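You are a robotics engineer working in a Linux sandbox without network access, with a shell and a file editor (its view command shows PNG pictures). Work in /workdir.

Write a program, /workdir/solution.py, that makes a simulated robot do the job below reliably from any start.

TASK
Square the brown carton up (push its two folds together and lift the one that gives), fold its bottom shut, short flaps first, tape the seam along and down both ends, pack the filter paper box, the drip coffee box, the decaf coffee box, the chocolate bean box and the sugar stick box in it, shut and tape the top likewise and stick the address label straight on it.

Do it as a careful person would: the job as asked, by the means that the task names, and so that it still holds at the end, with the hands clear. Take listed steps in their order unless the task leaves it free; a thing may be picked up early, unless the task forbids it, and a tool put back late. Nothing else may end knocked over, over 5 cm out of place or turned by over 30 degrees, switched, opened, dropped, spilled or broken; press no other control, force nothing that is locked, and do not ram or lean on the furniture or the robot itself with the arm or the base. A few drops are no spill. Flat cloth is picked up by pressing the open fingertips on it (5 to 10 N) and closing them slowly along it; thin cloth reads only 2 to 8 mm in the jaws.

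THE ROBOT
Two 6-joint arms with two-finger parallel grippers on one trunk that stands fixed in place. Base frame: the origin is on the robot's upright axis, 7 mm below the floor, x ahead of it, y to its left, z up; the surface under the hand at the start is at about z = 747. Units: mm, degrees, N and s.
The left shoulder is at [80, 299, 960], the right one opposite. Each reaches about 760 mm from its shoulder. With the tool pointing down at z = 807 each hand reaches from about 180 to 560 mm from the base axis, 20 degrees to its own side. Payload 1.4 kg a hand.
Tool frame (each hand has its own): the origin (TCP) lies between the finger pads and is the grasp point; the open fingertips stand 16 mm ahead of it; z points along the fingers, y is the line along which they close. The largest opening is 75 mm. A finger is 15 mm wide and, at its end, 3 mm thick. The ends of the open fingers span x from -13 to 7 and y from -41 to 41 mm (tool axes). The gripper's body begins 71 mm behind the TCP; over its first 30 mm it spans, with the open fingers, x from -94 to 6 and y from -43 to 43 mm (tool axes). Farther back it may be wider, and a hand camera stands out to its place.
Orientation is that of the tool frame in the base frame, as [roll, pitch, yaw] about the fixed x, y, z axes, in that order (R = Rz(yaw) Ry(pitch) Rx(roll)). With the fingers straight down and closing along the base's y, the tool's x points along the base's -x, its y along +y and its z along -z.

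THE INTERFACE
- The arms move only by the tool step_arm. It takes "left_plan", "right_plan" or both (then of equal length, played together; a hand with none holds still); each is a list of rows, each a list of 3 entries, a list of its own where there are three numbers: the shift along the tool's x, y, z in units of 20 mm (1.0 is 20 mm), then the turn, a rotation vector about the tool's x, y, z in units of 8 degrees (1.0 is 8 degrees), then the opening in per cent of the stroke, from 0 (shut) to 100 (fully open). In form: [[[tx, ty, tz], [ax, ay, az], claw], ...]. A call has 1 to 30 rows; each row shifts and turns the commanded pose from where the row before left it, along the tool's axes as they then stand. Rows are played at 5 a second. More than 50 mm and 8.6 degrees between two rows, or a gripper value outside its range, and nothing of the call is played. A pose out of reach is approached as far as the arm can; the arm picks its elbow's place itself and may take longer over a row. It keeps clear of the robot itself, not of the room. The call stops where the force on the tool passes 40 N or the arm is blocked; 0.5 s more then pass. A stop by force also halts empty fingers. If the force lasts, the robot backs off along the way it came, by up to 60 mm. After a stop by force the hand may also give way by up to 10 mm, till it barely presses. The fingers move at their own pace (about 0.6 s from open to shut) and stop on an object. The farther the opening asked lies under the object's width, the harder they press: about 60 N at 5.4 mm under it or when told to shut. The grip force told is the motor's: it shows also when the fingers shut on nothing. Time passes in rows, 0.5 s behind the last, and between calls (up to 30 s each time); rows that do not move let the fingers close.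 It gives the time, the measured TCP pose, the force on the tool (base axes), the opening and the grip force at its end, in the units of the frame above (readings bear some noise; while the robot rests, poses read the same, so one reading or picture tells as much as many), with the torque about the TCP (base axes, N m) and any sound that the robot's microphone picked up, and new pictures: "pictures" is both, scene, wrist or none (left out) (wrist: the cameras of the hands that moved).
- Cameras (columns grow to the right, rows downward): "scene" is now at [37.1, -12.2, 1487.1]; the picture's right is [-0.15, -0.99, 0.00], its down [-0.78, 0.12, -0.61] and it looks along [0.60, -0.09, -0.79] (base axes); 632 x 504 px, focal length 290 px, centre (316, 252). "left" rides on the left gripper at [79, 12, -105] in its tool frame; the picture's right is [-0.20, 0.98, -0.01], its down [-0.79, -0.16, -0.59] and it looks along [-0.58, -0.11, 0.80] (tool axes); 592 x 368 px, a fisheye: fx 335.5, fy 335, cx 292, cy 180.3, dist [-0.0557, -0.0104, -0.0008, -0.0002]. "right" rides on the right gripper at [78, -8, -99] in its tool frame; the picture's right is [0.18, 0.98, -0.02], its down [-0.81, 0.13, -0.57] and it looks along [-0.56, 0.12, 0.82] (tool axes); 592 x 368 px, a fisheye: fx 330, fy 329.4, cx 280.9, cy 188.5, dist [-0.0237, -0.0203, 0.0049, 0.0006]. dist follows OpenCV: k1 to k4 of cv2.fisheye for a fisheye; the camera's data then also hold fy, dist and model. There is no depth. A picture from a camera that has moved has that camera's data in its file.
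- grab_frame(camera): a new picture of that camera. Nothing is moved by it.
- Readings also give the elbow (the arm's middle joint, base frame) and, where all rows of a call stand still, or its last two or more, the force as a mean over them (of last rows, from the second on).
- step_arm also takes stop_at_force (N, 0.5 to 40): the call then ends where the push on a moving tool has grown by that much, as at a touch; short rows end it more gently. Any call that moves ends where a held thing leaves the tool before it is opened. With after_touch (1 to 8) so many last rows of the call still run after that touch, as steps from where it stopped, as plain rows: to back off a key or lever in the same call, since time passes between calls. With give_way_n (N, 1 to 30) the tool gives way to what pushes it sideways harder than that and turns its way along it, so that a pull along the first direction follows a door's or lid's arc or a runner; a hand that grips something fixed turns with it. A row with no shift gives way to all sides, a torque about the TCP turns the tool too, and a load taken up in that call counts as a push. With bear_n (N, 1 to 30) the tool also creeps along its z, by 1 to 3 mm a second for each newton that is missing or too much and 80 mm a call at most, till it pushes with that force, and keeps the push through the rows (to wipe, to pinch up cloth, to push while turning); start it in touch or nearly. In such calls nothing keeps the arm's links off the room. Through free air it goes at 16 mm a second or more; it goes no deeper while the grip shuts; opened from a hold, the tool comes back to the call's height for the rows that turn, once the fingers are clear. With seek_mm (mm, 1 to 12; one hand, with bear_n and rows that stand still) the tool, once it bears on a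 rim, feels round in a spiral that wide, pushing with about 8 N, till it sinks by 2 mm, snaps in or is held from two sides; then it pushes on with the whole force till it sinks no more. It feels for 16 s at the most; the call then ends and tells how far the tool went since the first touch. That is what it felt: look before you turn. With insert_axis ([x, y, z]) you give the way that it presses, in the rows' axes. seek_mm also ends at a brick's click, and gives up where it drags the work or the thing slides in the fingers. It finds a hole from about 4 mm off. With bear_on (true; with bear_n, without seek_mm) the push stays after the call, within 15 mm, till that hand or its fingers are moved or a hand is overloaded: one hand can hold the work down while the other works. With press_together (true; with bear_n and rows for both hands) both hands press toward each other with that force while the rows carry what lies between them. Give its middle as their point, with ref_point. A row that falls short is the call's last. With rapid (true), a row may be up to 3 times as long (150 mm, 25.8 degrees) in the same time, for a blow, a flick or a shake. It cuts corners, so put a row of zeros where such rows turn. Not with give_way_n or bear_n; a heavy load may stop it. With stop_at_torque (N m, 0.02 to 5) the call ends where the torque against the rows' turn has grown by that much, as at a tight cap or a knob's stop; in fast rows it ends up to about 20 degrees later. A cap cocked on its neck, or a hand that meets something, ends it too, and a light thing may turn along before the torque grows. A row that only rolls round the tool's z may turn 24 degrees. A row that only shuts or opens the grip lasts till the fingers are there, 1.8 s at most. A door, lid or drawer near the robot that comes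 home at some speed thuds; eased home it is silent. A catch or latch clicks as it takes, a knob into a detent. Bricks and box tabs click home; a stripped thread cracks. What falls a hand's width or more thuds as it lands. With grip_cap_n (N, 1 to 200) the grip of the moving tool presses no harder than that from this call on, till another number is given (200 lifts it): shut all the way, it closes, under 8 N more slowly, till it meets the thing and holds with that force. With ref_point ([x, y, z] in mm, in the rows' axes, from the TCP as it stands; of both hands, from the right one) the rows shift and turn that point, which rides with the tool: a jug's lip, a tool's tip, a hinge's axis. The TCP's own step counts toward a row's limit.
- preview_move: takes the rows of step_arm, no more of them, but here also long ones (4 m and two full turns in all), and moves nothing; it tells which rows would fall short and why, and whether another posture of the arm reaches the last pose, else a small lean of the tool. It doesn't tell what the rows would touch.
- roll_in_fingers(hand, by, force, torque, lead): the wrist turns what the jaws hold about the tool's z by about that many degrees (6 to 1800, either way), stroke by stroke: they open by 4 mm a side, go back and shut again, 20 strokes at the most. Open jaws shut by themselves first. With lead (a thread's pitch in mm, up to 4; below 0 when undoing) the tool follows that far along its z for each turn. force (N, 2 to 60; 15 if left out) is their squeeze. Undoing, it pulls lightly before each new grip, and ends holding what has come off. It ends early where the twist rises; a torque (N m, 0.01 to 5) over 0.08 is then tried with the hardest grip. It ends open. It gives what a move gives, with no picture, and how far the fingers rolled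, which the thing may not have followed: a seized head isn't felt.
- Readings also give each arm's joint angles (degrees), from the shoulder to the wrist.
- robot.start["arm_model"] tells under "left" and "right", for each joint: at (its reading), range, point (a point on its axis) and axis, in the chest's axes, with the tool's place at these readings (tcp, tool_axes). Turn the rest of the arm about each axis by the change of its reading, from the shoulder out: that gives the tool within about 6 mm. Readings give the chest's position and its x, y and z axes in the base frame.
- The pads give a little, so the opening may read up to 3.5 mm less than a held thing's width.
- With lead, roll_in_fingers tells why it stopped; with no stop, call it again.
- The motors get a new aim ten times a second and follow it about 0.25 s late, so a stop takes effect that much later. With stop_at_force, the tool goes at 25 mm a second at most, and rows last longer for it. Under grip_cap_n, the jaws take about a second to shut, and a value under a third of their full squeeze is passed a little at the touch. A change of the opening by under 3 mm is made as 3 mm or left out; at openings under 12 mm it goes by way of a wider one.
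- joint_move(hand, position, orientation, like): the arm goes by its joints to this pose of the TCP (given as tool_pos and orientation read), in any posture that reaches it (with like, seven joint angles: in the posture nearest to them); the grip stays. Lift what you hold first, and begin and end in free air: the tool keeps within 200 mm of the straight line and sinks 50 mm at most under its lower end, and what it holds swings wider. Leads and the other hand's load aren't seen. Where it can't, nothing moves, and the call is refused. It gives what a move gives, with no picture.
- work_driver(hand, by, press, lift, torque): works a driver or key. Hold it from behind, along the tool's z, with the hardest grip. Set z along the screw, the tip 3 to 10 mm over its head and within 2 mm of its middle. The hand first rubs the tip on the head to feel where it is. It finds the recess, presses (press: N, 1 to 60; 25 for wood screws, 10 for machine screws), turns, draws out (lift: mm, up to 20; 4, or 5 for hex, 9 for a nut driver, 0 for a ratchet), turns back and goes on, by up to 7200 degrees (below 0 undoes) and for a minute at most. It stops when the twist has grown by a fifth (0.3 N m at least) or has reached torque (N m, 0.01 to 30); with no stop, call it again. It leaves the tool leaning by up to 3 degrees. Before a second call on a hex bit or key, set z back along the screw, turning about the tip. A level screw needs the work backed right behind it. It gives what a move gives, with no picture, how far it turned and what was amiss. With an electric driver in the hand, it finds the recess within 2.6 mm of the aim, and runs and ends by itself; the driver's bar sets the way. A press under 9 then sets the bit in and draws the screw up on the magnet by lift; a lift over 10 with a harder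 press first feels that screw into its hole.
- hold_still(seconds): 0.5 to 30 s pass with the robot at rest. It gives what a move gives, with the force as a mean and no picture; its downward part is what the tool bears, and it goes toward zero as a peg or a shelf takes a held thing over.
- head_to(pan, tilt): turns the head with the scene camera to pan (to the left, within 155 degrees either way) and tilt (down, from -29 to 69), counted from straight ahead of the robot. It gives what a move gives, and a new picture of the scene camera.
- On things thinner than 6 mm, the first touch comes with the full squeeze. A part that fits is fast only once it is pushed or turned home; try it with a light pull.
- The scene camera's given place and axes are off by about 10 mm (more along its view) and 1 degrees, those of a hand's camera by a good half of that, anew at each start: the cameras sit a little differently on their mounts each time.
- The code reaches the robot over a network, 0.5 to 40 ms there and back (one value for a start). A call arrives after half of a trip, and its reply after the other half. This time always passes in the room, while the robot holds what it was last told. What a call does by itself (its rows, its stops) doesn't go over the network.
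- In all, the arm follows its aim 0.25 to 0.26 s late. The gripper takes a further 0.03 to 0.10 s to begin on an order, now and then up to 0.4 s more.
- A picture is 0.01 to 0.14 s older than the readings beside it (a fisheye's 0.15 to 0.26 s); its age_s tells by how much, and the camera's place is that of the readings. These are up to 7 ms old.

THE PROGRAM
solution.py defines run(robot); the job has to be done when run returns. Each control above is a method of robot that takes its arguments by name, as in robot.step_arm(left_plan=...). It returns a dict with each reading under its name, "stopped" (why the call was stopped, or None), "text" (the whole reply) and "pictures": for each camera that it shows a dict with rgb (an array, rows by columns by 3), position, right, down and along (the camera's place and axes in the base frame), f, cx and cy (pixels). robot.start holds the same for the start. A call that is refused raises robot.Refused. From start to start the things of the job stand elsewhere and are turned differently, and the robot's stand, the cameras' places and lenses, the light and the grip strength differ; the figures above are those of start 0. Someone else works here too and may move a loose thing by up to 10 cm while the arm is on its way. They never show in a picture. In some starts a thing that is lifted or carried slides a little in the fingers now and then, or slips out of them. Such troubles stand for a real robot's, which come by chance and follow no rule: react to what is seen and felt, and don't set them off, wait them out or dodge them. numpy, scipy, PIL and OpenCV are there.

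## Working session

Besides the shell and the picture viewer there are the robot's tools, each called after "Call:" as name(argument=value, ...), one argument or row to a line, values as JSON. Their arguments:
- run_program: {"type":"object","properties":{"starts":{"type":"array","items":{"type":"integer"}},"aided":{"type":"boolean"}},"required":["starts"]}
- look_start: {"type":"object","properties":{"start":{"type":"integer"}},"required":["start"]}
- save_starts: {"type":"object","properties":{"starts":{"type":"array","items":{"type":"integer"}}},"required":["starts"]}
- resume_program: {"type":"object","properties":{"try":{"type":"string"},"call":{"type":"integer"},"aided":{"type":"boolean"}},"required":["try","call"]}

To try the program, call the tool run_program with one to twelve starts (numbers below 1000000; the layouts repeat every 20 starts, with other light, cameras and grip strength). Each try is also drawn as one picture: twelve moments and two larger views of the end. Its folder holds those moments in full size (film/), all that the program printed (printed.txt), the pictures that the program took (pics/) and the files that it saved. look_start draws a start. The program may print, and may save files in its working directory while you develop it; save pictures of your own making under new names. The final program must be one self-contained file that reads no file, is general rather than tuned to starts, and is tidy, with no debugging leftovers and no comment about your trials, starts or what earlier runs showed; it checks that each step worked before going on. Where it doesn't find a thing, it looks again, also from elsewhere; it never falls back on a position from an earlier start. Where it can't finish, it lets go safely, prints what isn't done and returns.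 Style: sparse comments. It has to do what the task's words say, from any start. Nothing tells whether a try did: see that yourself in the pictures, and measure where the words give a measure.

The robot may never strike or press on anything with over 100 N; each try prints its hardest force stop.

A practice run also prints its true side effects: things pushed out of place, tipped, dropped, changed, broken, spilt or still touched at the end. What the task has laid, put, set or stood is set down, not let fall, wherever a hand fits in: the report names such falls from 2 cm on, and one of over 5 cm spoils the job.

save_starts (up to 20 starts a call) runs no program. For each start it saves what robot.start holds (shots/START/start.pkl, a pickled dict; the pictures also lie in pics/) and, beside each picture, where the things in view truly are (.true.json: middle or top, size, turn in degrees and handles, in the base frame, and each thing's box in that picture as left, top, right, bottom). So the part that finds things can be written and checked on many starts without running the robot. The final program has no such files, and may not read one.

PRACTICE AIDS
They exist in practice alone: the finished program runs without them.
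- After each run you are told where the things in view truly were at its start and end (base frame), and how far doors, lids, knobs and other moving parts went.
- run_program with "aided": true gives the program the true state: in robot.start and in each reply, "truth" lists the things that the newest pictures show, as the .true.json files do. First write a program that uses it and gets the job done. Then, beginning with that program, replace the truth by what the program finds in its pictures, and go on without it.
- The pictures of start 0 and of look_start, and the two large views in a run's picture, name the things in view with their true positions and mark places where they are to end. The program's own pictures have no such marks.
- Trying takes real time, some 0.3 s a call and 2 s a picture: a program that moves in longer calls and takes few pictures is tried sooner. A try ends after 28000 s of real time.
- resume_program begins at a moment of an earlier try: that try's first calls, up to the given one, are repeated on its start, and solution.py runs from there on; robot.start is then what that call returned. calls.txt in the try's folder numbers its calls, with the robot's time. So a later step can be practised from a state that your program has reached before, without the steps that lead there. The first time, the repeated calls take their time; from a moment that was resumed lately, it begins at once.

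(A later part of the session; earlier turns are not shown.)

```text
truly, at the start (base frame, mm): brown carton middle [433.0, 101.0, 741.0], turned -99.0 degrees; filter paper box middle [270.0, 292.0, 753.0], turned -4.0 degrees; brown carton inside top [389.0, 108.0, 817.0], turned -99.0 degrees; drip coffee box middle [602.0, 326.0, 759.0], turned -34.0 degrees; decaf coffee box middle [404.0, 416.0, 759.0], turned -22.0 degrees; chocolate bean box middle [243.0, 152.0, 756.0], turned -4.0 degrees; sugar stick box middle [464.0, 303.0, 754.0], turned 2.0 degrees; address label middle [332.0, -408.0, 814.0], turned -88.0 degrees; brown carton back bottom flap middle [322.0, -33.0, 750.0], turned to 0.0 degrees (shut 90.0, open 0.0); brown carton back wall middle [409.0, -47.0, 750.0], turned to 178.0 degrees (shut 90.0, open 0.0); brown carton left bottom flap middle [355.0, 149.0, 747.0], turned to 0.0 degrees (shut 90.0, open 0.0); brown carton front bottom flap middle [345.0, 115.0, 741.0], turned to 0.0 degrees (shut 90.0, open 0.0); brown carton left wall middle [439.0, 136.0, 747.0], turned to 2.0 degrees (shut 90.0, open 0.0); brown carton back top flap middle [497.0, -61.0, 750.0], turned to 0.0 degrees (shut 90.0, open 0.0); red tape gun middle [346.0, -264.0, 768.0], turned 20.0 degrees; brown carton left top flap middle [523.0, 122.0, 747.0], turned to 0.0 degrees (shut 90.0, open 0.0)
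truly, at the end (base frame, mm): address label middle [461.0, 97.0, 844.0], turned -4.0 degrees; label feeder middle [365.0, -407.0, 776.0], turned -88.0 degrees; roast sample tin middle [332.0, -721.0, 770.0], turned -90.0 degrees; red tape gun middle [348.0, -266.0, 768.0], turned 21.0 degrees; slate coaster middle [295.0, 764.0, 743.0], turned 31.0 degrees; riser knob middle [422.0, -716.0, 748.0], turned -90.0 degrees; roast sample tin middle [332.0, -796.0, 770.0], turned -90.0 degrees; riser post middle [507.0, -723.0, 800.0], turned -90.0 degrees; size sign middle [477.0, 723.0, 774.0], turned -44.0 degrees; riser knob middle [422.0, -769.0, 748.0], turned -90.0 degrees; brown carton left top flap middle [493.0, 178.0, 838.0], turned to 89.9 degrees (shut 90.0, open 0.0); riser post middle [507.0, -771.0, 800.0], turned -90.0 degrees
truly, parts that move: brown carton back bottom flap turns from 90 (shut) to 0 (open) degrees: 0 at the start, -1.8 to 90.6 on the way, 90.1 at the end; brown carton back wall turns from 90 (shut) to 0 (open) degrees: 178 at the start, 45 to 178 on the way, 88.9 at the end; brown carton left bottom flap turns from 90 (shut) to 0 (open) degrees: 0 at the start, 0 to 165.5 on the way, 90 at the end; brown carton front bottom flap turns from 90 (shut) to 0 (open) degrees: 0 at the start, -5.2 to 90.6 on the way, 90.1 at the end; brown carton left wall turns from 90 (shut) to 0 (open) degrees: 2 at the start, 2 to 109.2 on the way, 91.1 at the end; brown carton back top flap turns from 90 (shut) to 0 (open) degrees: 0 at the start, 0 to 90.3 on the way, 90.3 at the end; brown carton left top flap turns from 90 (shut) to 0 (open) degrees: 0 at the start, 0 to 110.2 on the way, 89.9 at the end; brown carton front top flap turns from 90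 (shut) to 0 (open) degrees: 0 at the start, -0.1 to 90.3 on the way, 90.2 at the end
The carton is packed, taped and labelled.

start 899: the program ran to its end; ended at 1657 s after 816 calls; force stops 1, the hardest at 40 N; side effects: none; picture: runs/114_start899/film.png
truly, at the start (base frame, mm): brown carton middle [453.0, 51.0, 736.0], turned -79.0 degrees; filter paper box middle [604.0, 338.0, 749.0], turned 106.0 degrees; brown carton inside top [409.0, 42.0, 813.0], turned -79.0 degrees; drip coffee box middle [490.0, 414.0, 755.0], turned -164.0 degrees; decaf coffee box middle [624.0, 152.0, 755.0], turned 144.0 degrees; chocolate bean box middle [452.0, 256.0, 752.0], turned 63.0 degrees; sugar stick box middle [346.0, 280.0, 750.0], turned 2.0 degrees; address label middle [488.0, -471.0, 810.0], turned -81.0 degrees; brown carton front bottom flap middle [366.0, 34.0, 736.0], turned to 0.0 degrees (shut 90.0, open 0.0); brown carton back bottom flap middle [394.0, -113.0, 746.0], turned to 0.0 degrees (shut 90.0, open 0.0); brown carton left bottom flap middle [363.0, 69.0, 743.0], turned to 0.0 degrees (shut 90.0, open 0.0); brown carton back wall middle [481.0, -96.0, 746.0], turned to 178.0 degrees (shut 90.0, open 0.0); brown carton left wall middle [447.0, 85.0, 743.0], turned to 2.0 degrees (shut 90.0, open 0.0); slate coaster middle [328.0, 694.0, 739.0], turned 24.0 degrees; brown carton front top flap middle [541.0, 67.0, 736.0], turned to 0.0 degrees (shut 90.0, open 0.0); brown carton back top flap middle [569.0, -80.0, 746.0], turned to 0.0 degrees (shut 90.0, open 0.0)
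truly, at the end (base frame, mm): address label middle [455.0, 104.0, 840.0], turned -5.0 degrees; slate coaster middle [328.0, 694.0, 739.0], turned 24.0 degrees; label feeder middle [520.0, -465.0, 772.0], turned -81.0 degrees
truly, parts that move: brown carton front bottom flap turns from 90 (shut) to 0 (open) degrees: 0 at the start, -5.2 to 90.6 on the way, 90 at the end; brown carton back bottom flap turns from 90 (shut) to 0 (open) degrees: 0 at the start, -1.4 to 90.6 on the way, 90 at the end; brown carton left bottom flap turns from 90 (shut) to 0 (open) degrees: 0 at the start, 0 to 164.6 on the way, 89.9 at the end; brown carton back wall turns from 90 (shut) to 0 (open) degrees: 178 at the start, 45 to 178 on the way, 88.9 at the end; brown carton left wall turns from 90 (shut) to 0 (open) degrees: 2 at the start, 2 to 135 on the way, 91.1 at the end; brown carton front top flap turns from 90 (shut) to 0 (open) degrees: 0 at the start, -0.5 to 90.3 on the way, 90.2 at the end; brown carton back top flap turns from 90 (shut) to 0 (open) degrees: 0 at the start, 0 to 90.3 on the way, 90.3 at the end; brown carton left top flap turns from 90 (shut) to 0 (open) degrees: 0 at the start, 0 to 110.6 on the way, 90 at the end
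Trouble: stopped in row 7 (right hand): the force on the tool passed its limit at 40 N (the readings are from after the stop); the commanded pose is now the measured one.
The carton is packed, taped and labelled.
```

View /workdir/runs/114_start892/film.png

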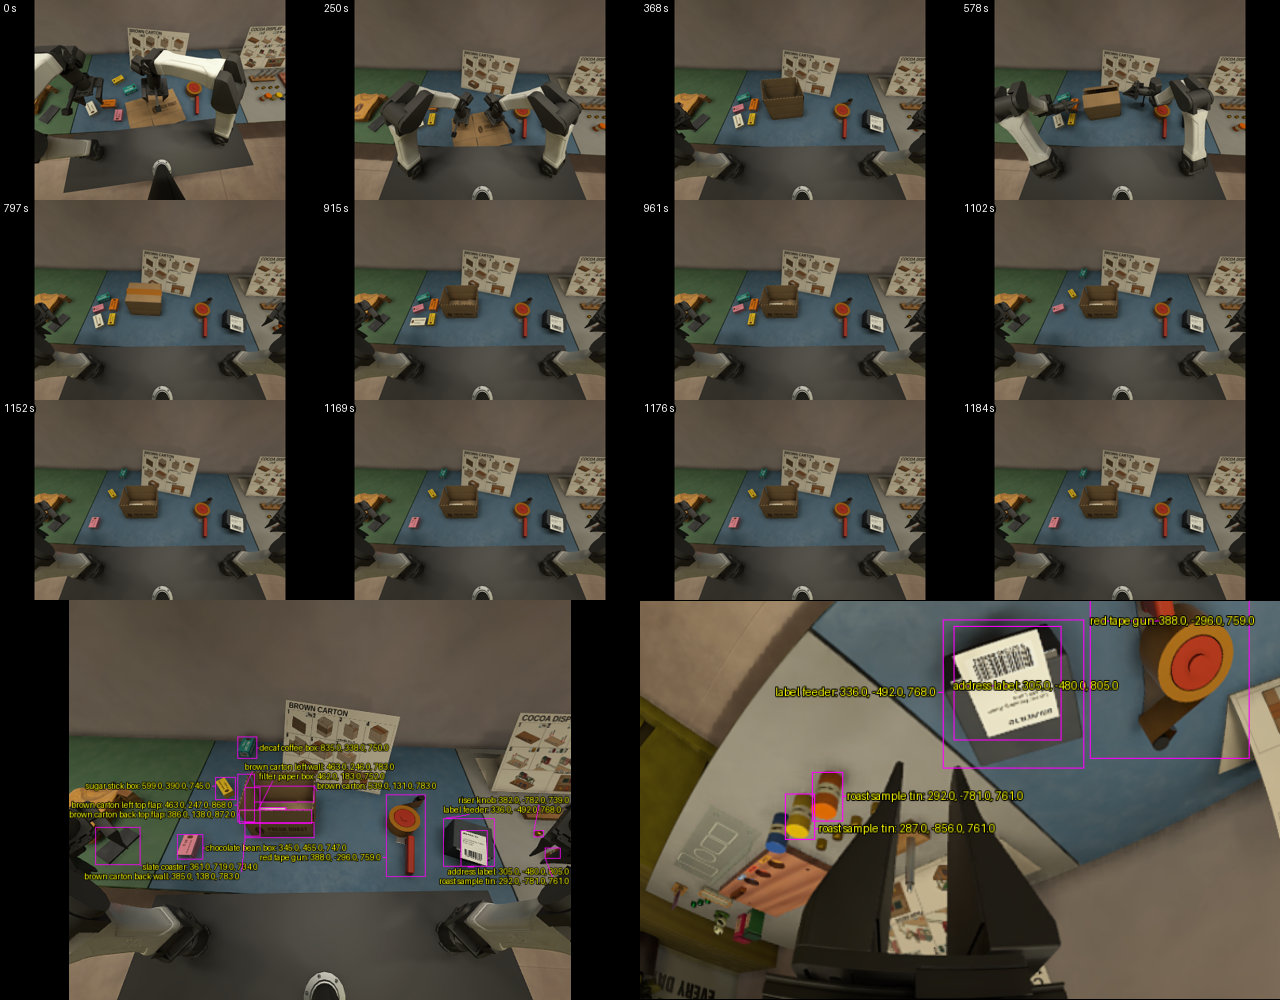

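View /workdir/runs/114_start894/film.png

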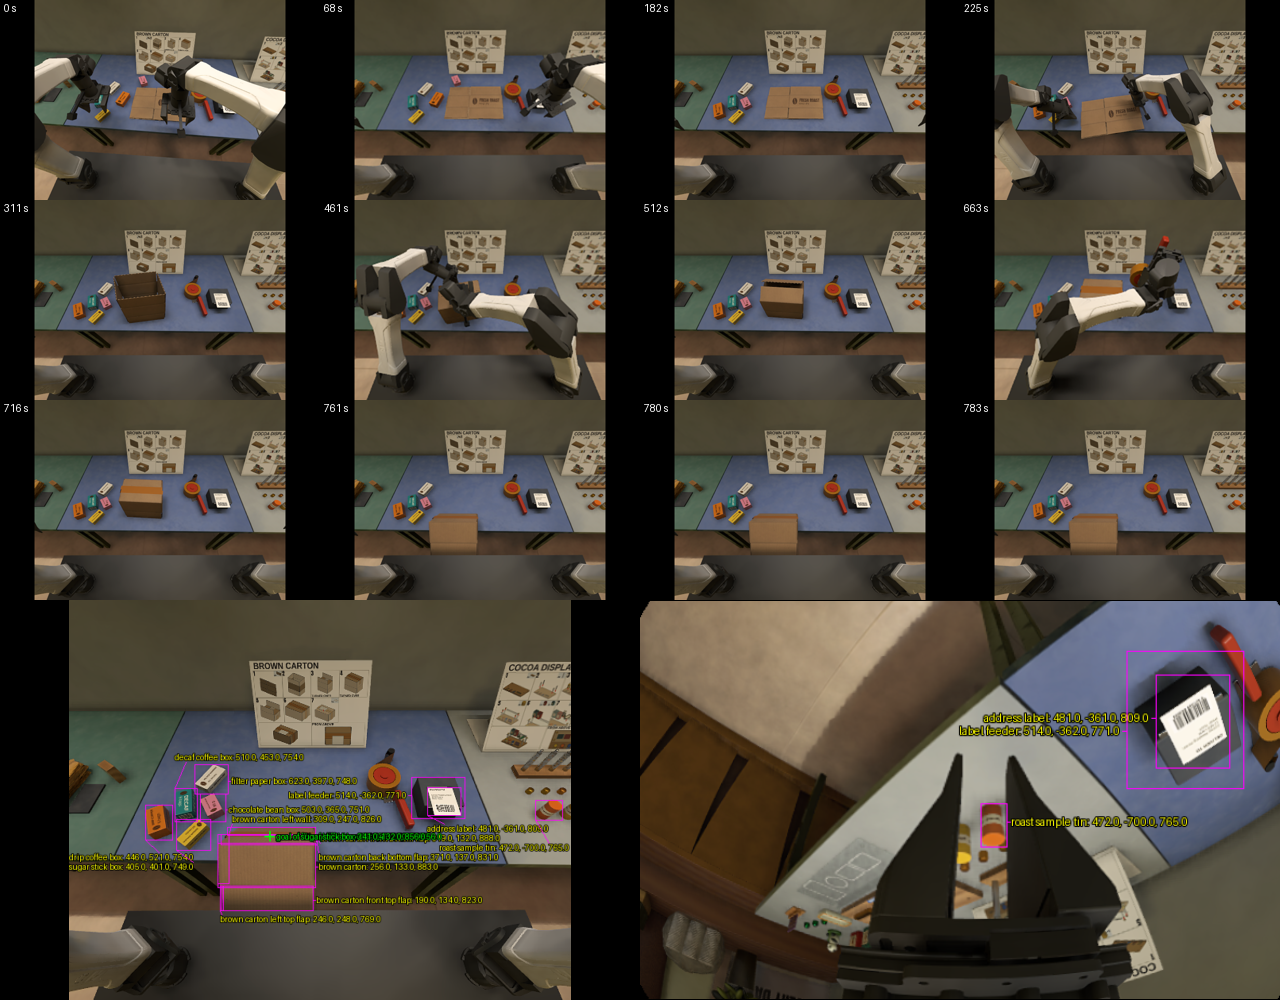

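```bash
cd /workdir && wc src/*.py && cat src/main.py src/move.py
```

```text
   415   2606  19808 src/boxes.py
   192   1282   9339 src/calib.py
    51    252   2212 src/cam.py
   290   1798  13763 src/fold.py
   146    706   4466 src/kin.py
   203   1020   8132 src/label.py
   122    433   4110 src/main.py
    95    607   4413 src/move.py
   247   1469  11402 src/plan.py
   230   1213  10249 src/rig.py
   544   3426  27851 src/see.py
   347   2268  17740 src/tape.py
   113    749   5020 src/things.py
  2995  17829 138505 total


def make_room(cell):
    find_things(cell)
    goal = squaring_spot(cell)
    for _ in range(4):
        swept = [flat_block(blend(cell.flat, goal, s)) for s in (0.25, 0.5, 0.75, 1)]
        swept = [Block(b.T, b.size + (45, 45, 200)) for b in swept] + [Block(goal @ pose((0, 140, 0)), (160, 120, 200))]
        if np.all(np.less(gap(cell.flat, goal), (16, 4))):
            break
        clear_boxes(cell, working_zone(cell) + swept, swept)
        drag_flat(cell, goal)
        cell.rest()
        see_flat(cell)
    clear_boxes(cell, working_zone(cell) + swept)


def square_carton(cell):
    if cell.carton is None or find_flat_in(cell, cell.look()) is not None:
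        cell.carton = None
        make_room(cell)
        square_up(cell)
        cell.rest()
    if abs(see_carton(cell).shear) > 30:
        raise Trouble("the carton does not stay open")


def turn_bottom_up(cell):
    roll_carton(cell, 1)


def turn_top_up(cell):
    roll_carton(cell, 3)
    clear_boxes(cell, working_zone(cell))


def pack_boxes(cell):
    for name in BOXES:
        if name not in cell.packed:
            if cell.crowded:
                tidy_carton(cell)
            to_bench(cell, BENCH, lambda: cell.packed and packing_plan(cell, cell.carton, name)[0] > 6)
            pack_box(cell, name)


def tape_seam(cell):
    end = cell.carton.turns // 2
    if cell.carton.flaps[end, 1] < 45:
        fold_flaps(cell)
    if not cell.taped[end]:
        to_bench(cell, SEALING)
        take_gun(cell)
        if cell.holding["right"]:
            pass_gun(cell, "right", "left")
        run_tape(cell)
        cell.taped[end] = True
        free_hands(cell)
    cell.taped[end] = seam_is_taped(cell)
    if not cell.taped[end]:
        raise Trouble("the tape does not cover the seam")


def take_stock(cell, hand):
    """Notes what a hand has lost, and lets go of what it has caught without meaning to."""
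    name, width = cell.holding[hand], cell.opening(hand)
    if name == "label" or cell.arms[hand].width > 8 or name and width > cell.span[hand] - 10:
        return
    if name and cell.carton and np.abs(apply(inv(cell.carton.place), cell.at(hand)[:3, 3])[:2]).max() < LONG:
        cell.lost_over_carton = name
    cell.hold(hand)
    cell.grip(hand, min(STROKE, width + 20), grip_cap_n=200)


def free_hands(cell):
    """Puts back whatever the hands hold, and a tape gun that has fallen, and parks them."""
    for hand in HANDS:
        take_stock(cell, hand)
        if cell.holding[hand] in (*BOXES, "fallen gun"):
            put_back(cell, hand)
    cell.rest()
    if cell.gun_out and "gun" not in cell.holding.values():
        see_carton(cell)
        take_gun(cell)
    if cell.holding["left"] == "gun":
        pass_gun(cell, "left", "right")
    if cell.holding["right"] == "gun":
        return_gun(cell)
    cell.rest()


STEPS = [("look the table over", get_ready), ("make room", make_room), ("square the carton", square_carton),
         ("turn its bottom up", turn_bottom_up), ("fold the bottom", fold_flaps), ("tape the bottom", tape_seam),
         ("turn it top up", turn_top_up), ("pack the boxes", pack_boxes), ("fold the top", fold_flaps),
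         ("tape the top", tape_seam), ("stick the label on", stick_label)]


def persist(cell, step, tries=9):
    done = False
    for attempt in range(tries + 1):
        cell.retrying = attempt > 0
        try:
            if attempt:
                free_hands(cell)
            if not done and attempt < tries:
                step(cell)
                done = True
                free_hands(cell)
            return done
        except Trouble as trouble:
            print("Trouble: %s." % trouble)
            note('TROUBLE', trouble, where())
    return False


def run(robot):
    cell = Cell(robot)
    for i, (_, step) in enumerate(STEPS):
        if not persist(cell, step):
            persist(cell, lambda _: [put_back(cell, h) for h in HANDS if cell.holding[h] == "label"], 2)
            print("Not done: %s." % ", ".join(name for name, _ in STEPS[i:]))
            return
    print("The carton is packed, taped and labelled.")


BENCH, FOLDING, SEALING = (462, 135, -2), (460, 115, 5), (479, 105, -6)


def spot(cell, x, y, yaw=0):
    return pose((x, y, cell.table), rz(yaw))


def together(cell, stages, **kw):
    return cell.move({h: [stage[h] for stage in stages] for h in HANDS}, **kw)


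def carton_path(before, after, steps):
    """Poses of the carton's body on its way, each with the angle that it has rolled over its far lower edge."""
    rolled, way = after.turns - before.turns, []
    A, B = before.place @ pose((rolled * after.height, 0, 0)), after.place @ pose((-rolled * before.height, 0, 0))
    for s in np.linspace(0, 1, steps + 1):
        lift, angle = rolled * np.interp(s, (0, 0.55, 0.75), (8, 10, 14 if after.turns == 1 else 1)), 90 * rolled * s
        edge = blend(A, B, min(1, s + 0.6 * rolled * s)) @ pose((0, 0, lift), ry(angle))
        way.append((edge @ inv(A) @ before.body, angle))
    return [(before.body, 0)] + way + [(after.body, 90 * rolled)]


def fist_on(hand, after, v, K, angle, off=0):
    """A fist on an end wall, level enough not to skid. Set off from each other, the fists keep a loose carton square."""
    s, facing = side(hand), axes(UP, x=np.cross(K[:3, 1], UP))
    x, z, spun = {1: (10 * s, -35, 52), 2: (52, 11, 32), 3: (-8, 39, 40)}[after.turns]
    spin = v[2] - s * min(angle, spun)
    return tip(apply(K, (x, s * (LONG / 2 + off), z)), facing @ rz(s * v[0]) @ rx(s * v[1]) @ axes((0, -s, 0), x=UP) @ rz(spin))


def fist_plan(cell, hand, before, after):
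    fist, solids, path = hand_balls(0), cell.solids("carton"), carton_path(before, after, 3)
    marks = path + [(*path[0], 22), (*path[-1], 22)]

    def score(v):
        wall = Solids([Block(before.body, (400, LONG, 400))]).room(moved(fist_on(hand, after, v, *path[0]), fist[10:]))
        room = [ease(hand, fist_on(hand, after, v, *mark), fist, solids) for mark in marks]
        return min(20, 4 * wall, *room) - abs(v[0] - 20) / 3 - abs(v[1] - 3) / 3

    value, v = search(score, (5, -5, -180), (58, 13, 180), 18, 90)
    note('  fist', hand, round(value), v.round())
    if value < -15:
        raise Trouble("the %s hand cannot get at the carton's end" % hand)
    return v


def move_carton(cell, after):
    """Slides the carton, or gives it a quarter roll, between both fists."""
    before, force = cell.carton, 6 + len(cell.packed)
    pull = 0.3 * len(cell.packed) * unit(after.place[:3, 3] - before.place[:3, 3] + UP / 1000)
    styles, path = {h: fist_plan(cell, h, before, after) for h in HANDS}, carton_path(before, after, 10)

    def stage(mark, off=0, push=0, pull=0):
        return {h: Goal(fist_on(h, after, styles[h], *mark, off), 0, pull - push * side(h) * mark[0][:3, 1]) for h in HANDS}

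    for h in HANDS:
        cell.travel(h, stage(path[0], 22)[h].T, 0)
    confirm_carton(cell)
    cell.settle(*HANDS)
    together(cell, [stage(path[0]), stage(path[0], 0, force)], speed=40, dwell=2)
    together(cell, [stage(mark, 0, force, pull) for mark in path[:-1]], speed=50, dwell=2)
    show(cell, 'moved')
    together(cell, [stage(path[-1], 0, force, -UP)], speed=30, dwell=2)
    together(cell, [stage(path[-1]), stage(path[-1], 22)], speed=40)
    show(cell, '>let go')
    set_carton(cell, after)


def roll_carton(cell, turns):
    """Rolls the carton on, away from the robot, till it has made so many quarter turns."""
    def room(after):
        outline = moved(inv(carton.body), carton.block.balls(50))
        return min(cell.solids("carton", "table").room(moved(K, outline)) for K, _ in carton_path(carton, after, 6)[2:])

    for _ in range(6):
        cell.rest()
        carton = see_carton(cell, (0, -1, 1))
        if carton.turns >= turns:
            break
        places = [spot(cell, *(BENCH if carton.turns else FOLDING)) @ pose((-back, 0, 0)) for back in (0, 30, 60)]
        move_carton(cell, best_of([carton.at(place, 1) for place in places], room, 12))
    if carton.turns != turns:
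        raise Trouble("the carton does not come to stand the right way up")


def to_bench(cell, where=BENCH, good=lambda: False):
    bench, slack = spot(cell, *where), (9, 3, 15) if where == BENCH or cell.retrying else (15, 4, 15)
    for attempt in range(4):
        cell.rest()
        carton = see_carton(cell)
        if attempt == 3 or np.all(np.less((*gap(carton.place, bench), abs(carton.shear)), slack)) or good():
            return
        move_carton(cell, carton.at(bench))
```

```bash
cd /workdir && cat src/rig.py; ls runs/114_start894 runs/114_start894/pics | head -120 | tr '\n' ' '; echo; sed -n 350,380p runs/114_start894/calls.txt | cut -c1-230
```

```text
class Trouble(Exception):
    pass


def reading(reply, hand):
    R = Rotation.from_euler("xyz", reply[hand + "_orientation"], degrees=True).as_matrix()
    return FOOTING[hand] @ pose(reply[hand + "_tool_pos"], R)


def gap(A, B):
    return np.linalg.norm(B[:3, 3] - A[:3, 3]), np.linalg.norm(logr(A[:3, :3].T @ B[:3, :3]))


def nudge(a):
    return pose(a[:3], rotv(a[3:6]))


DOWN = axes((0, 0, -1), x=(-1, 0, 0))
STIFFNESS = np.radians([80.0, 80.0, 80.0, 10.0, 10.0, 10.0])
FRICTION = vec(0.33, 0.85, 0.6, 0.55, 0.55, 0.6)
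SAG = vec(0, 0.1, 0.02, 0.35, 0.4, 0.3)
BACKLASH = vec(0.17, 0.04, 0, 0.04, 0.07, 0.05)
STROKE = 75.0


def droop(hand, q):
    weight = vec(0, 0, -10)
    lever = chain(hand, q)[-1][:3, :3] @ vec(-0.035, 0, -0.1)
    return SAG * (jacobian(hand, q).T @ np.r_[weight, np.cross(lever, weight)])


class Arm:
    """One arm: its calibration, and what it was last told."""

    def __init__(self, hand, reply):
        self.hand = hand
        self.mount = inv(reading(reply, hand)) @ View(reply["pictures"][hand]).T
        self.sent = reading(reply, hand)
        self.q = solve_arm(hand, self.sent)[0]
        self.heading = np.zeros(6)
        self.trim = np.zeros(6)
        self.push = np.zeros(6)
        self.load = (0.0, np.zeros(3))
        self.width = min(STROKE, reply[hand + "_opening"])

    def true_pose(self, q):
        return chain(self.hand, q + ZERO[self.hand] + droop(self.hand, q) - BACKLASH * self.heading)[-1]

    @property
    def aim(self):
        return chain(self.hand, self.q + ZERO[self.hand] + droop(self.hand, self.q))[-1]

    def motor_angles(self, T):
        q, margin = solve_arm(self.hand, T)
        if margin < -3:
            raise Trouble("the %s hand cannot reach %s" % (self.hand, T[:3, 3].round()))
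        return q - ZERO[self.hand] - droop(self.hand, q)

    def strain(self, q, T, push):
        lift = self.load[0] * UP
        return jacobian(self.hand, q).T @ (push + np.r_[lift, np.cross(T[:3, :3] @ self.load[1] / 1000, lift)]) / STIFFNESS

    def strained(self, goal):
        q = solve_arm(self.hand, goal.T)[0]
        return q + self.strain(q, goal.T, goal.push) - ZERO[self.hand]

    def rows(self, T, width, push):
        """Rows toward true pose T, led so as to beat the joints' friction and to push as asked."""
        q = self.motor_angles(T)
        self.heading = np.clip(self.heading + 5 * (q - self.q), -1, 1)
        self.trim *= np.exp(-np.abs(q - self.q) / 3)
        self.q, self.width, self.push = q, width, push
        lead = (FRICTION + BACKLASH) * self.heading + self.trim + self.strain(q, T, push)
        q = np.clip(q + lead, LIMITS[:, 0] + 0.3, LIMITS[:, 1] - 0.3)
        q[2] = max(q[2], FORE_BEND + 8)
        return chain(self.hand, q)[-1]


class Rig:
    def __init__(self, robot):
        self.robot = robot
        self.last = robot.start
        self.arms = {h: Arm(h, robot.start) for h in HANDS}
        self.head, self.gaze = np.eye(4), None
        self.white = {}
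        self.heard = []

    def call(self, name, **kw):
        reply = getattr(self.robot, name)(**kw)
        for line in reply["text"].splitlines():
            if line.startswith("heard: "):
                self.heard += line[7:].split(", ")
        if "left_tool_pos" in reply:
            self.last = reply
        return reply

    def joints(self, hand):
        return solve_arm(hand, reading(self.last, hand))[0]

    def at(self, hand):
        return self.arms[hand].true_pose(self.joints(hand))

    def aim(self, hand):
        return self.arms[hand].aim

    def opening(self, hand):
        return self.last[hand + "_opening"]

    def play(self, paths, **kw):
        """paths: for each hand a list of (true pose, opening in mm, wrench), all of one length."""
        goals = {h: [(self.arms[h].rows(*step), step[1]) for step in path] for h, path in paths.items()}
        marks = {h: [(self.arms[h].sent, None)] for h in paths}
        for i in range(len(next(iter(paths.values())))):
            spans = [gap(marks[h][-1][0], goals[h][i][0]) for h in paths]
            n = max(1, math.ceil(max(max(d / 49, a / 8.4) for d, a in spans)))
            for h in paths:
                A, (B, width) = marks[h][-1][0], goals[h][i]
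                marks[h] += [(blend(A, B, (k + 1) / n), width) for k in range(n)]
        total = len(next(iter(marks.values()))) - 1
        size = math.ceil(total / math.ceil(total / 30))
        for first in range(0, total, size):
            plans = {}
            for h in paths:
                part = marks[h][first:first + size + 1]
                steps = [(inv(A) @ B, width) for (A, _), (B, width) in zip(part, part[1:])]
                plans[h + "_plan"] = [[(D[:3, 3] / 20).tolist(), (logr(D[:3, :3]) / 8).tolist(),
                                       float(np.clip(100 * width / STROKE, 0, 100))] for D, width in steps]
                self.arms[h].sent = part[-1][0]
            try:
                reply = self.call("step_arm", **plans, **kw)
            except self.robot.Refused as refusal:
                reply = {"stopped": str(refusal)}
            if reply["stopped"] or "out of reach" in reply["text"]:
                for h in HANDS if reply["stopped"] else paths:
                    self.arms[h].sent = reading(self.last, h)
                    self.resync(h)
                if reply["stopped"] or max(map(float, re.findall(r"short by ([\d.]+) mm", reply["text"])), default=99) > 10:
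                    for h in paths:
                        self.arms[h].q, self.arms[h].trim, self.arms[h].push = self.joints(h), np.zeros(6), np.zeros(6)
                    raise Trouble(reply["stopped"] or "an arm fell short of its goal")

    def resync(self, hand):
        """Makes the robot's commanded pose known again: it drifts over many rows, and a stop resets it for both arms."""
        now = reading(self.last, hand)
        try:
            self.call("joint_move", hand=hand, position=list(self.last[hand + "_tool_pos"]),
                      orientation=list(self.last[hand + "_orientation"]), like=list(self.last[hand + "_joint angles"]))
            self.arms[hand].sent = now
        except self.robot.Refused as refusal:
            print("The %s arm keeps its last aim: %s" % (hand, refusal))

    def leg(self, hand, A, B, speed, joints):
        d, a = gap(A, B)
        n = max(1, math.ceil(max(5 * d / speed, a / min(7.5, max(2.5, speed / 12)))))
        if not joints:
            return n, lambda s: blend(A, B, s)
        qa, qb = solve_arm(hand, A)[0], solve_arm(hand, B)[0]
        return math.ceil(1.1 * n), lambda s: chain(hand, qa + s * (qb - qa))[-1]

    def move(self, goals, speed=150, joints=False, dwell=0, **kw):
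        """goals: for each hand a list of Goal; the hands pass their goals together."""
        goals = {h: [g if isinstance(g, Goal) else Goal(g) for g in (G if isinstance(G, list) else [G])]
                 for h, G in goals.items()}
        now = {h: (self.aim(h), self.arms[h].width, self.arms[h].push) for h in goals}
        paths = {h: [] for h in goals}
        for i in range(max(map(len, goals.values()))):
            stage = {h: G[min(i, len(G) - 1)] for h, G in goals.items()}
            pace = min([g.speed for g in stage.values() if g.speed] or [speed])
            for h, g in stage.items():
                self.arms[h].motor_angles(g.T)
            legs = {h: self.leg(h, now[h][0], g.T, pace, joints) for h, g in stage.items()}
            n = max([k for k, _ in legs.values()]
                    + [math.ceil(np.linalg.norm((g.push - now[h][2])[:3]) / 4) for h, g in stage.items()])
            for h, g in stage.items():
                _, width, push = now[h]
                width = width if g.width is None else g.width
                paths[h] += [(legs[h][1](s), width, push + s * (g.push - push)) for s in np.arange(1, n + 1) / n]
                now[h] = (g.T, width, g.push)
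        for h, path in paths.items():
            path += path[-1:] * dwell
            for T, _, _ in path:
                if solve_arm(h, T)[1] < -3:
                    raise Trouble("the %s hand cannot pass %s" % (h, T[:3, 3].round()))
        return self.play(paths, **kw)

    def go(self, hand, T, width=None, push=None, **kw):
        return self.move({hand: Goal(T, width, push)}, **kw)

    def grip(self, hand, width, **kw):
        arm = self.arms[hand]
        return self.play({hand: [(arm.aim, width, arm.push)] * (8 if kw else 4)}, **kw)

    def settle(self, *hands, within=1.2, tries=3):
        for _ in range(tries):
            off = [h for h in hands if gap(self.at(h), self.aim(h))[0] > within]
            if not off:
                break
            for h in off:
                arm = self.arms[h]
                error = arm.q + BACKLASH * arm.heading - self.joints(h)
                far = np.abs(error) > 0.1
                flip = far & (np.sign(error) * arm.heading < 0.9)
                arm.trim = np.clip(np.where(flip, 0, arm.trim + 0.8 * error * far), -2, 2)
                arm.heading = np.where(far, np.sign(error), arm.heading)
            self.play({h: [(self.aim(h), self.arms[h].width, self.arms[h].push)] for h in off})

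    def look(self, camera="scene", gaze=(0, 56)):
        if camera == "scene" and gaze != self.gaze:
            self.call("head_to", pan=gaze[0], tilt=gaze[1])
            self.gaze = gaze
        view = View(self.call("grab_frame", camera=camera)["pictures"][camera])
        view.camera, view.white = camera, self.white.get(camera)
        if camera == "scene":
            view.given = view.T
            view.T = view.T @ self.head
        else:
            view.q, view.heading = self.joints(camera), self.arms[camera].heading.copy()
            view.T = self.at(camera) @ self.arms[camera].mount
        view.hands = {h: (solve_arm(h, self.at(h))[0], self.opening(h)) for h in HANDS}
        return view


class Goal:
    """A true tool pose, an opening, and a force (base axes) to exert at a point (tool axes)."""

    def __init__(self, T, width=None, push=None, speed=None, at=(0, 0, 14)):
        self.T, self.width, self.speed = T, width, speed
        self.push = np.zeros(6) if push is None else np.r_[push, np.cross(T[:3, :3] @ at / 1000, push)]
runs/114_start894: calls.txt film film.png pics printed.txt solution.py  runs/114_start894/pics: 000_left.json 000_left.png 000_right.json 000_right.png 000_scene.json 000_scene.png 004_scene.json 004_scene.png 005_scene.json 005_scene.png 006_scene.json 006_scene.png 007_scene.json 007_scene.png 008_scene.json 008_scene.png 009_scene.json 009_scene.png 011_left.json 011_left.png 014_left.json 014_left.png 016_left.json 016_left.png 018_left.json 018_left.png 021_left.json 021_left.png 023_left.json 023_left.png 026_left.json 026_left.png 028_left.json 028_left.png 030_left.json 030_left.png 033_left.json 033_left.png 035_left.json 035_left.png 039_right.json 039_right.png 042_right.json 042_right.png 044_right.json 044_right.png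 046_right.json 046_right.png 049_right.json 049_right.png 051_right.json 051_right.png 054_right.json 054_right.png 056_right.json 056_right.png 058_right.json 058_right.png 061_right.json 061_right.png 063_right.json 063_right.png 066_scene.json 066_scene.png 067_scene.json 067_scene.png 068_scene.json 068_scene.png 069_scene.json 069_scene.png 070_scene.json 070_scene.png 071_scene.json 071_scene.png 077_left.json 077_left.png 090_scene.json 090_scene.png 096_left.json 096_left.png 107_scene.json 107_scene.png 108_scene.json 108_scene.png 109_scene.json 109_scene.png 110_scene.json 110_scene.png 111_scene.json 111_scene.png 117_left.json 117_left.png 129_scene.json 129_scene.png 133_scene.json 133_scene.png 141_scene.json 141_scene.png 142_scene.json 142_scene.png 143_scene.json 143_scene.png 144_scene.json 144_scene.png 145_scene.json 145_scene.png 146_scene.json 146_scene.png 147_scene.json 147_scene.png 151_scene.json 
350 695.9 s step_arm
351 696.6 s joint_move
352 701.6 s step_arm
353 703.5 s step_arm
354 704.3 s step_arm
355 705.0 s step_arm
356 705.8 s step_arm
357 707.5 s step_arm
358 708.5 s step_arm
359 709.8 s step_arm
360 711.3 s step_arm
361 714.7 s step_arm
362 715.5 s joint_move
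363 715.5 s grab_frame
364 716.2 s grab_frame
365 716.2 s grab_frame
366 723.5 s step_arm
367 728.3 s step_arm
368 728.3 s grab_frame
369 729.7 s step_arm
370 730.5 s step_arm
371 731.4 s step_arm
372 733.3 s step_arm
373 737.1 s step_arm
374 740.7 s step_arm
375 741.8 s step_arm
376 743.6 s step_arm
377 747.0 s step_arm
378 747.7 s joint_move
379 751.9 s step_arm
380 752.6 s joint_move
```

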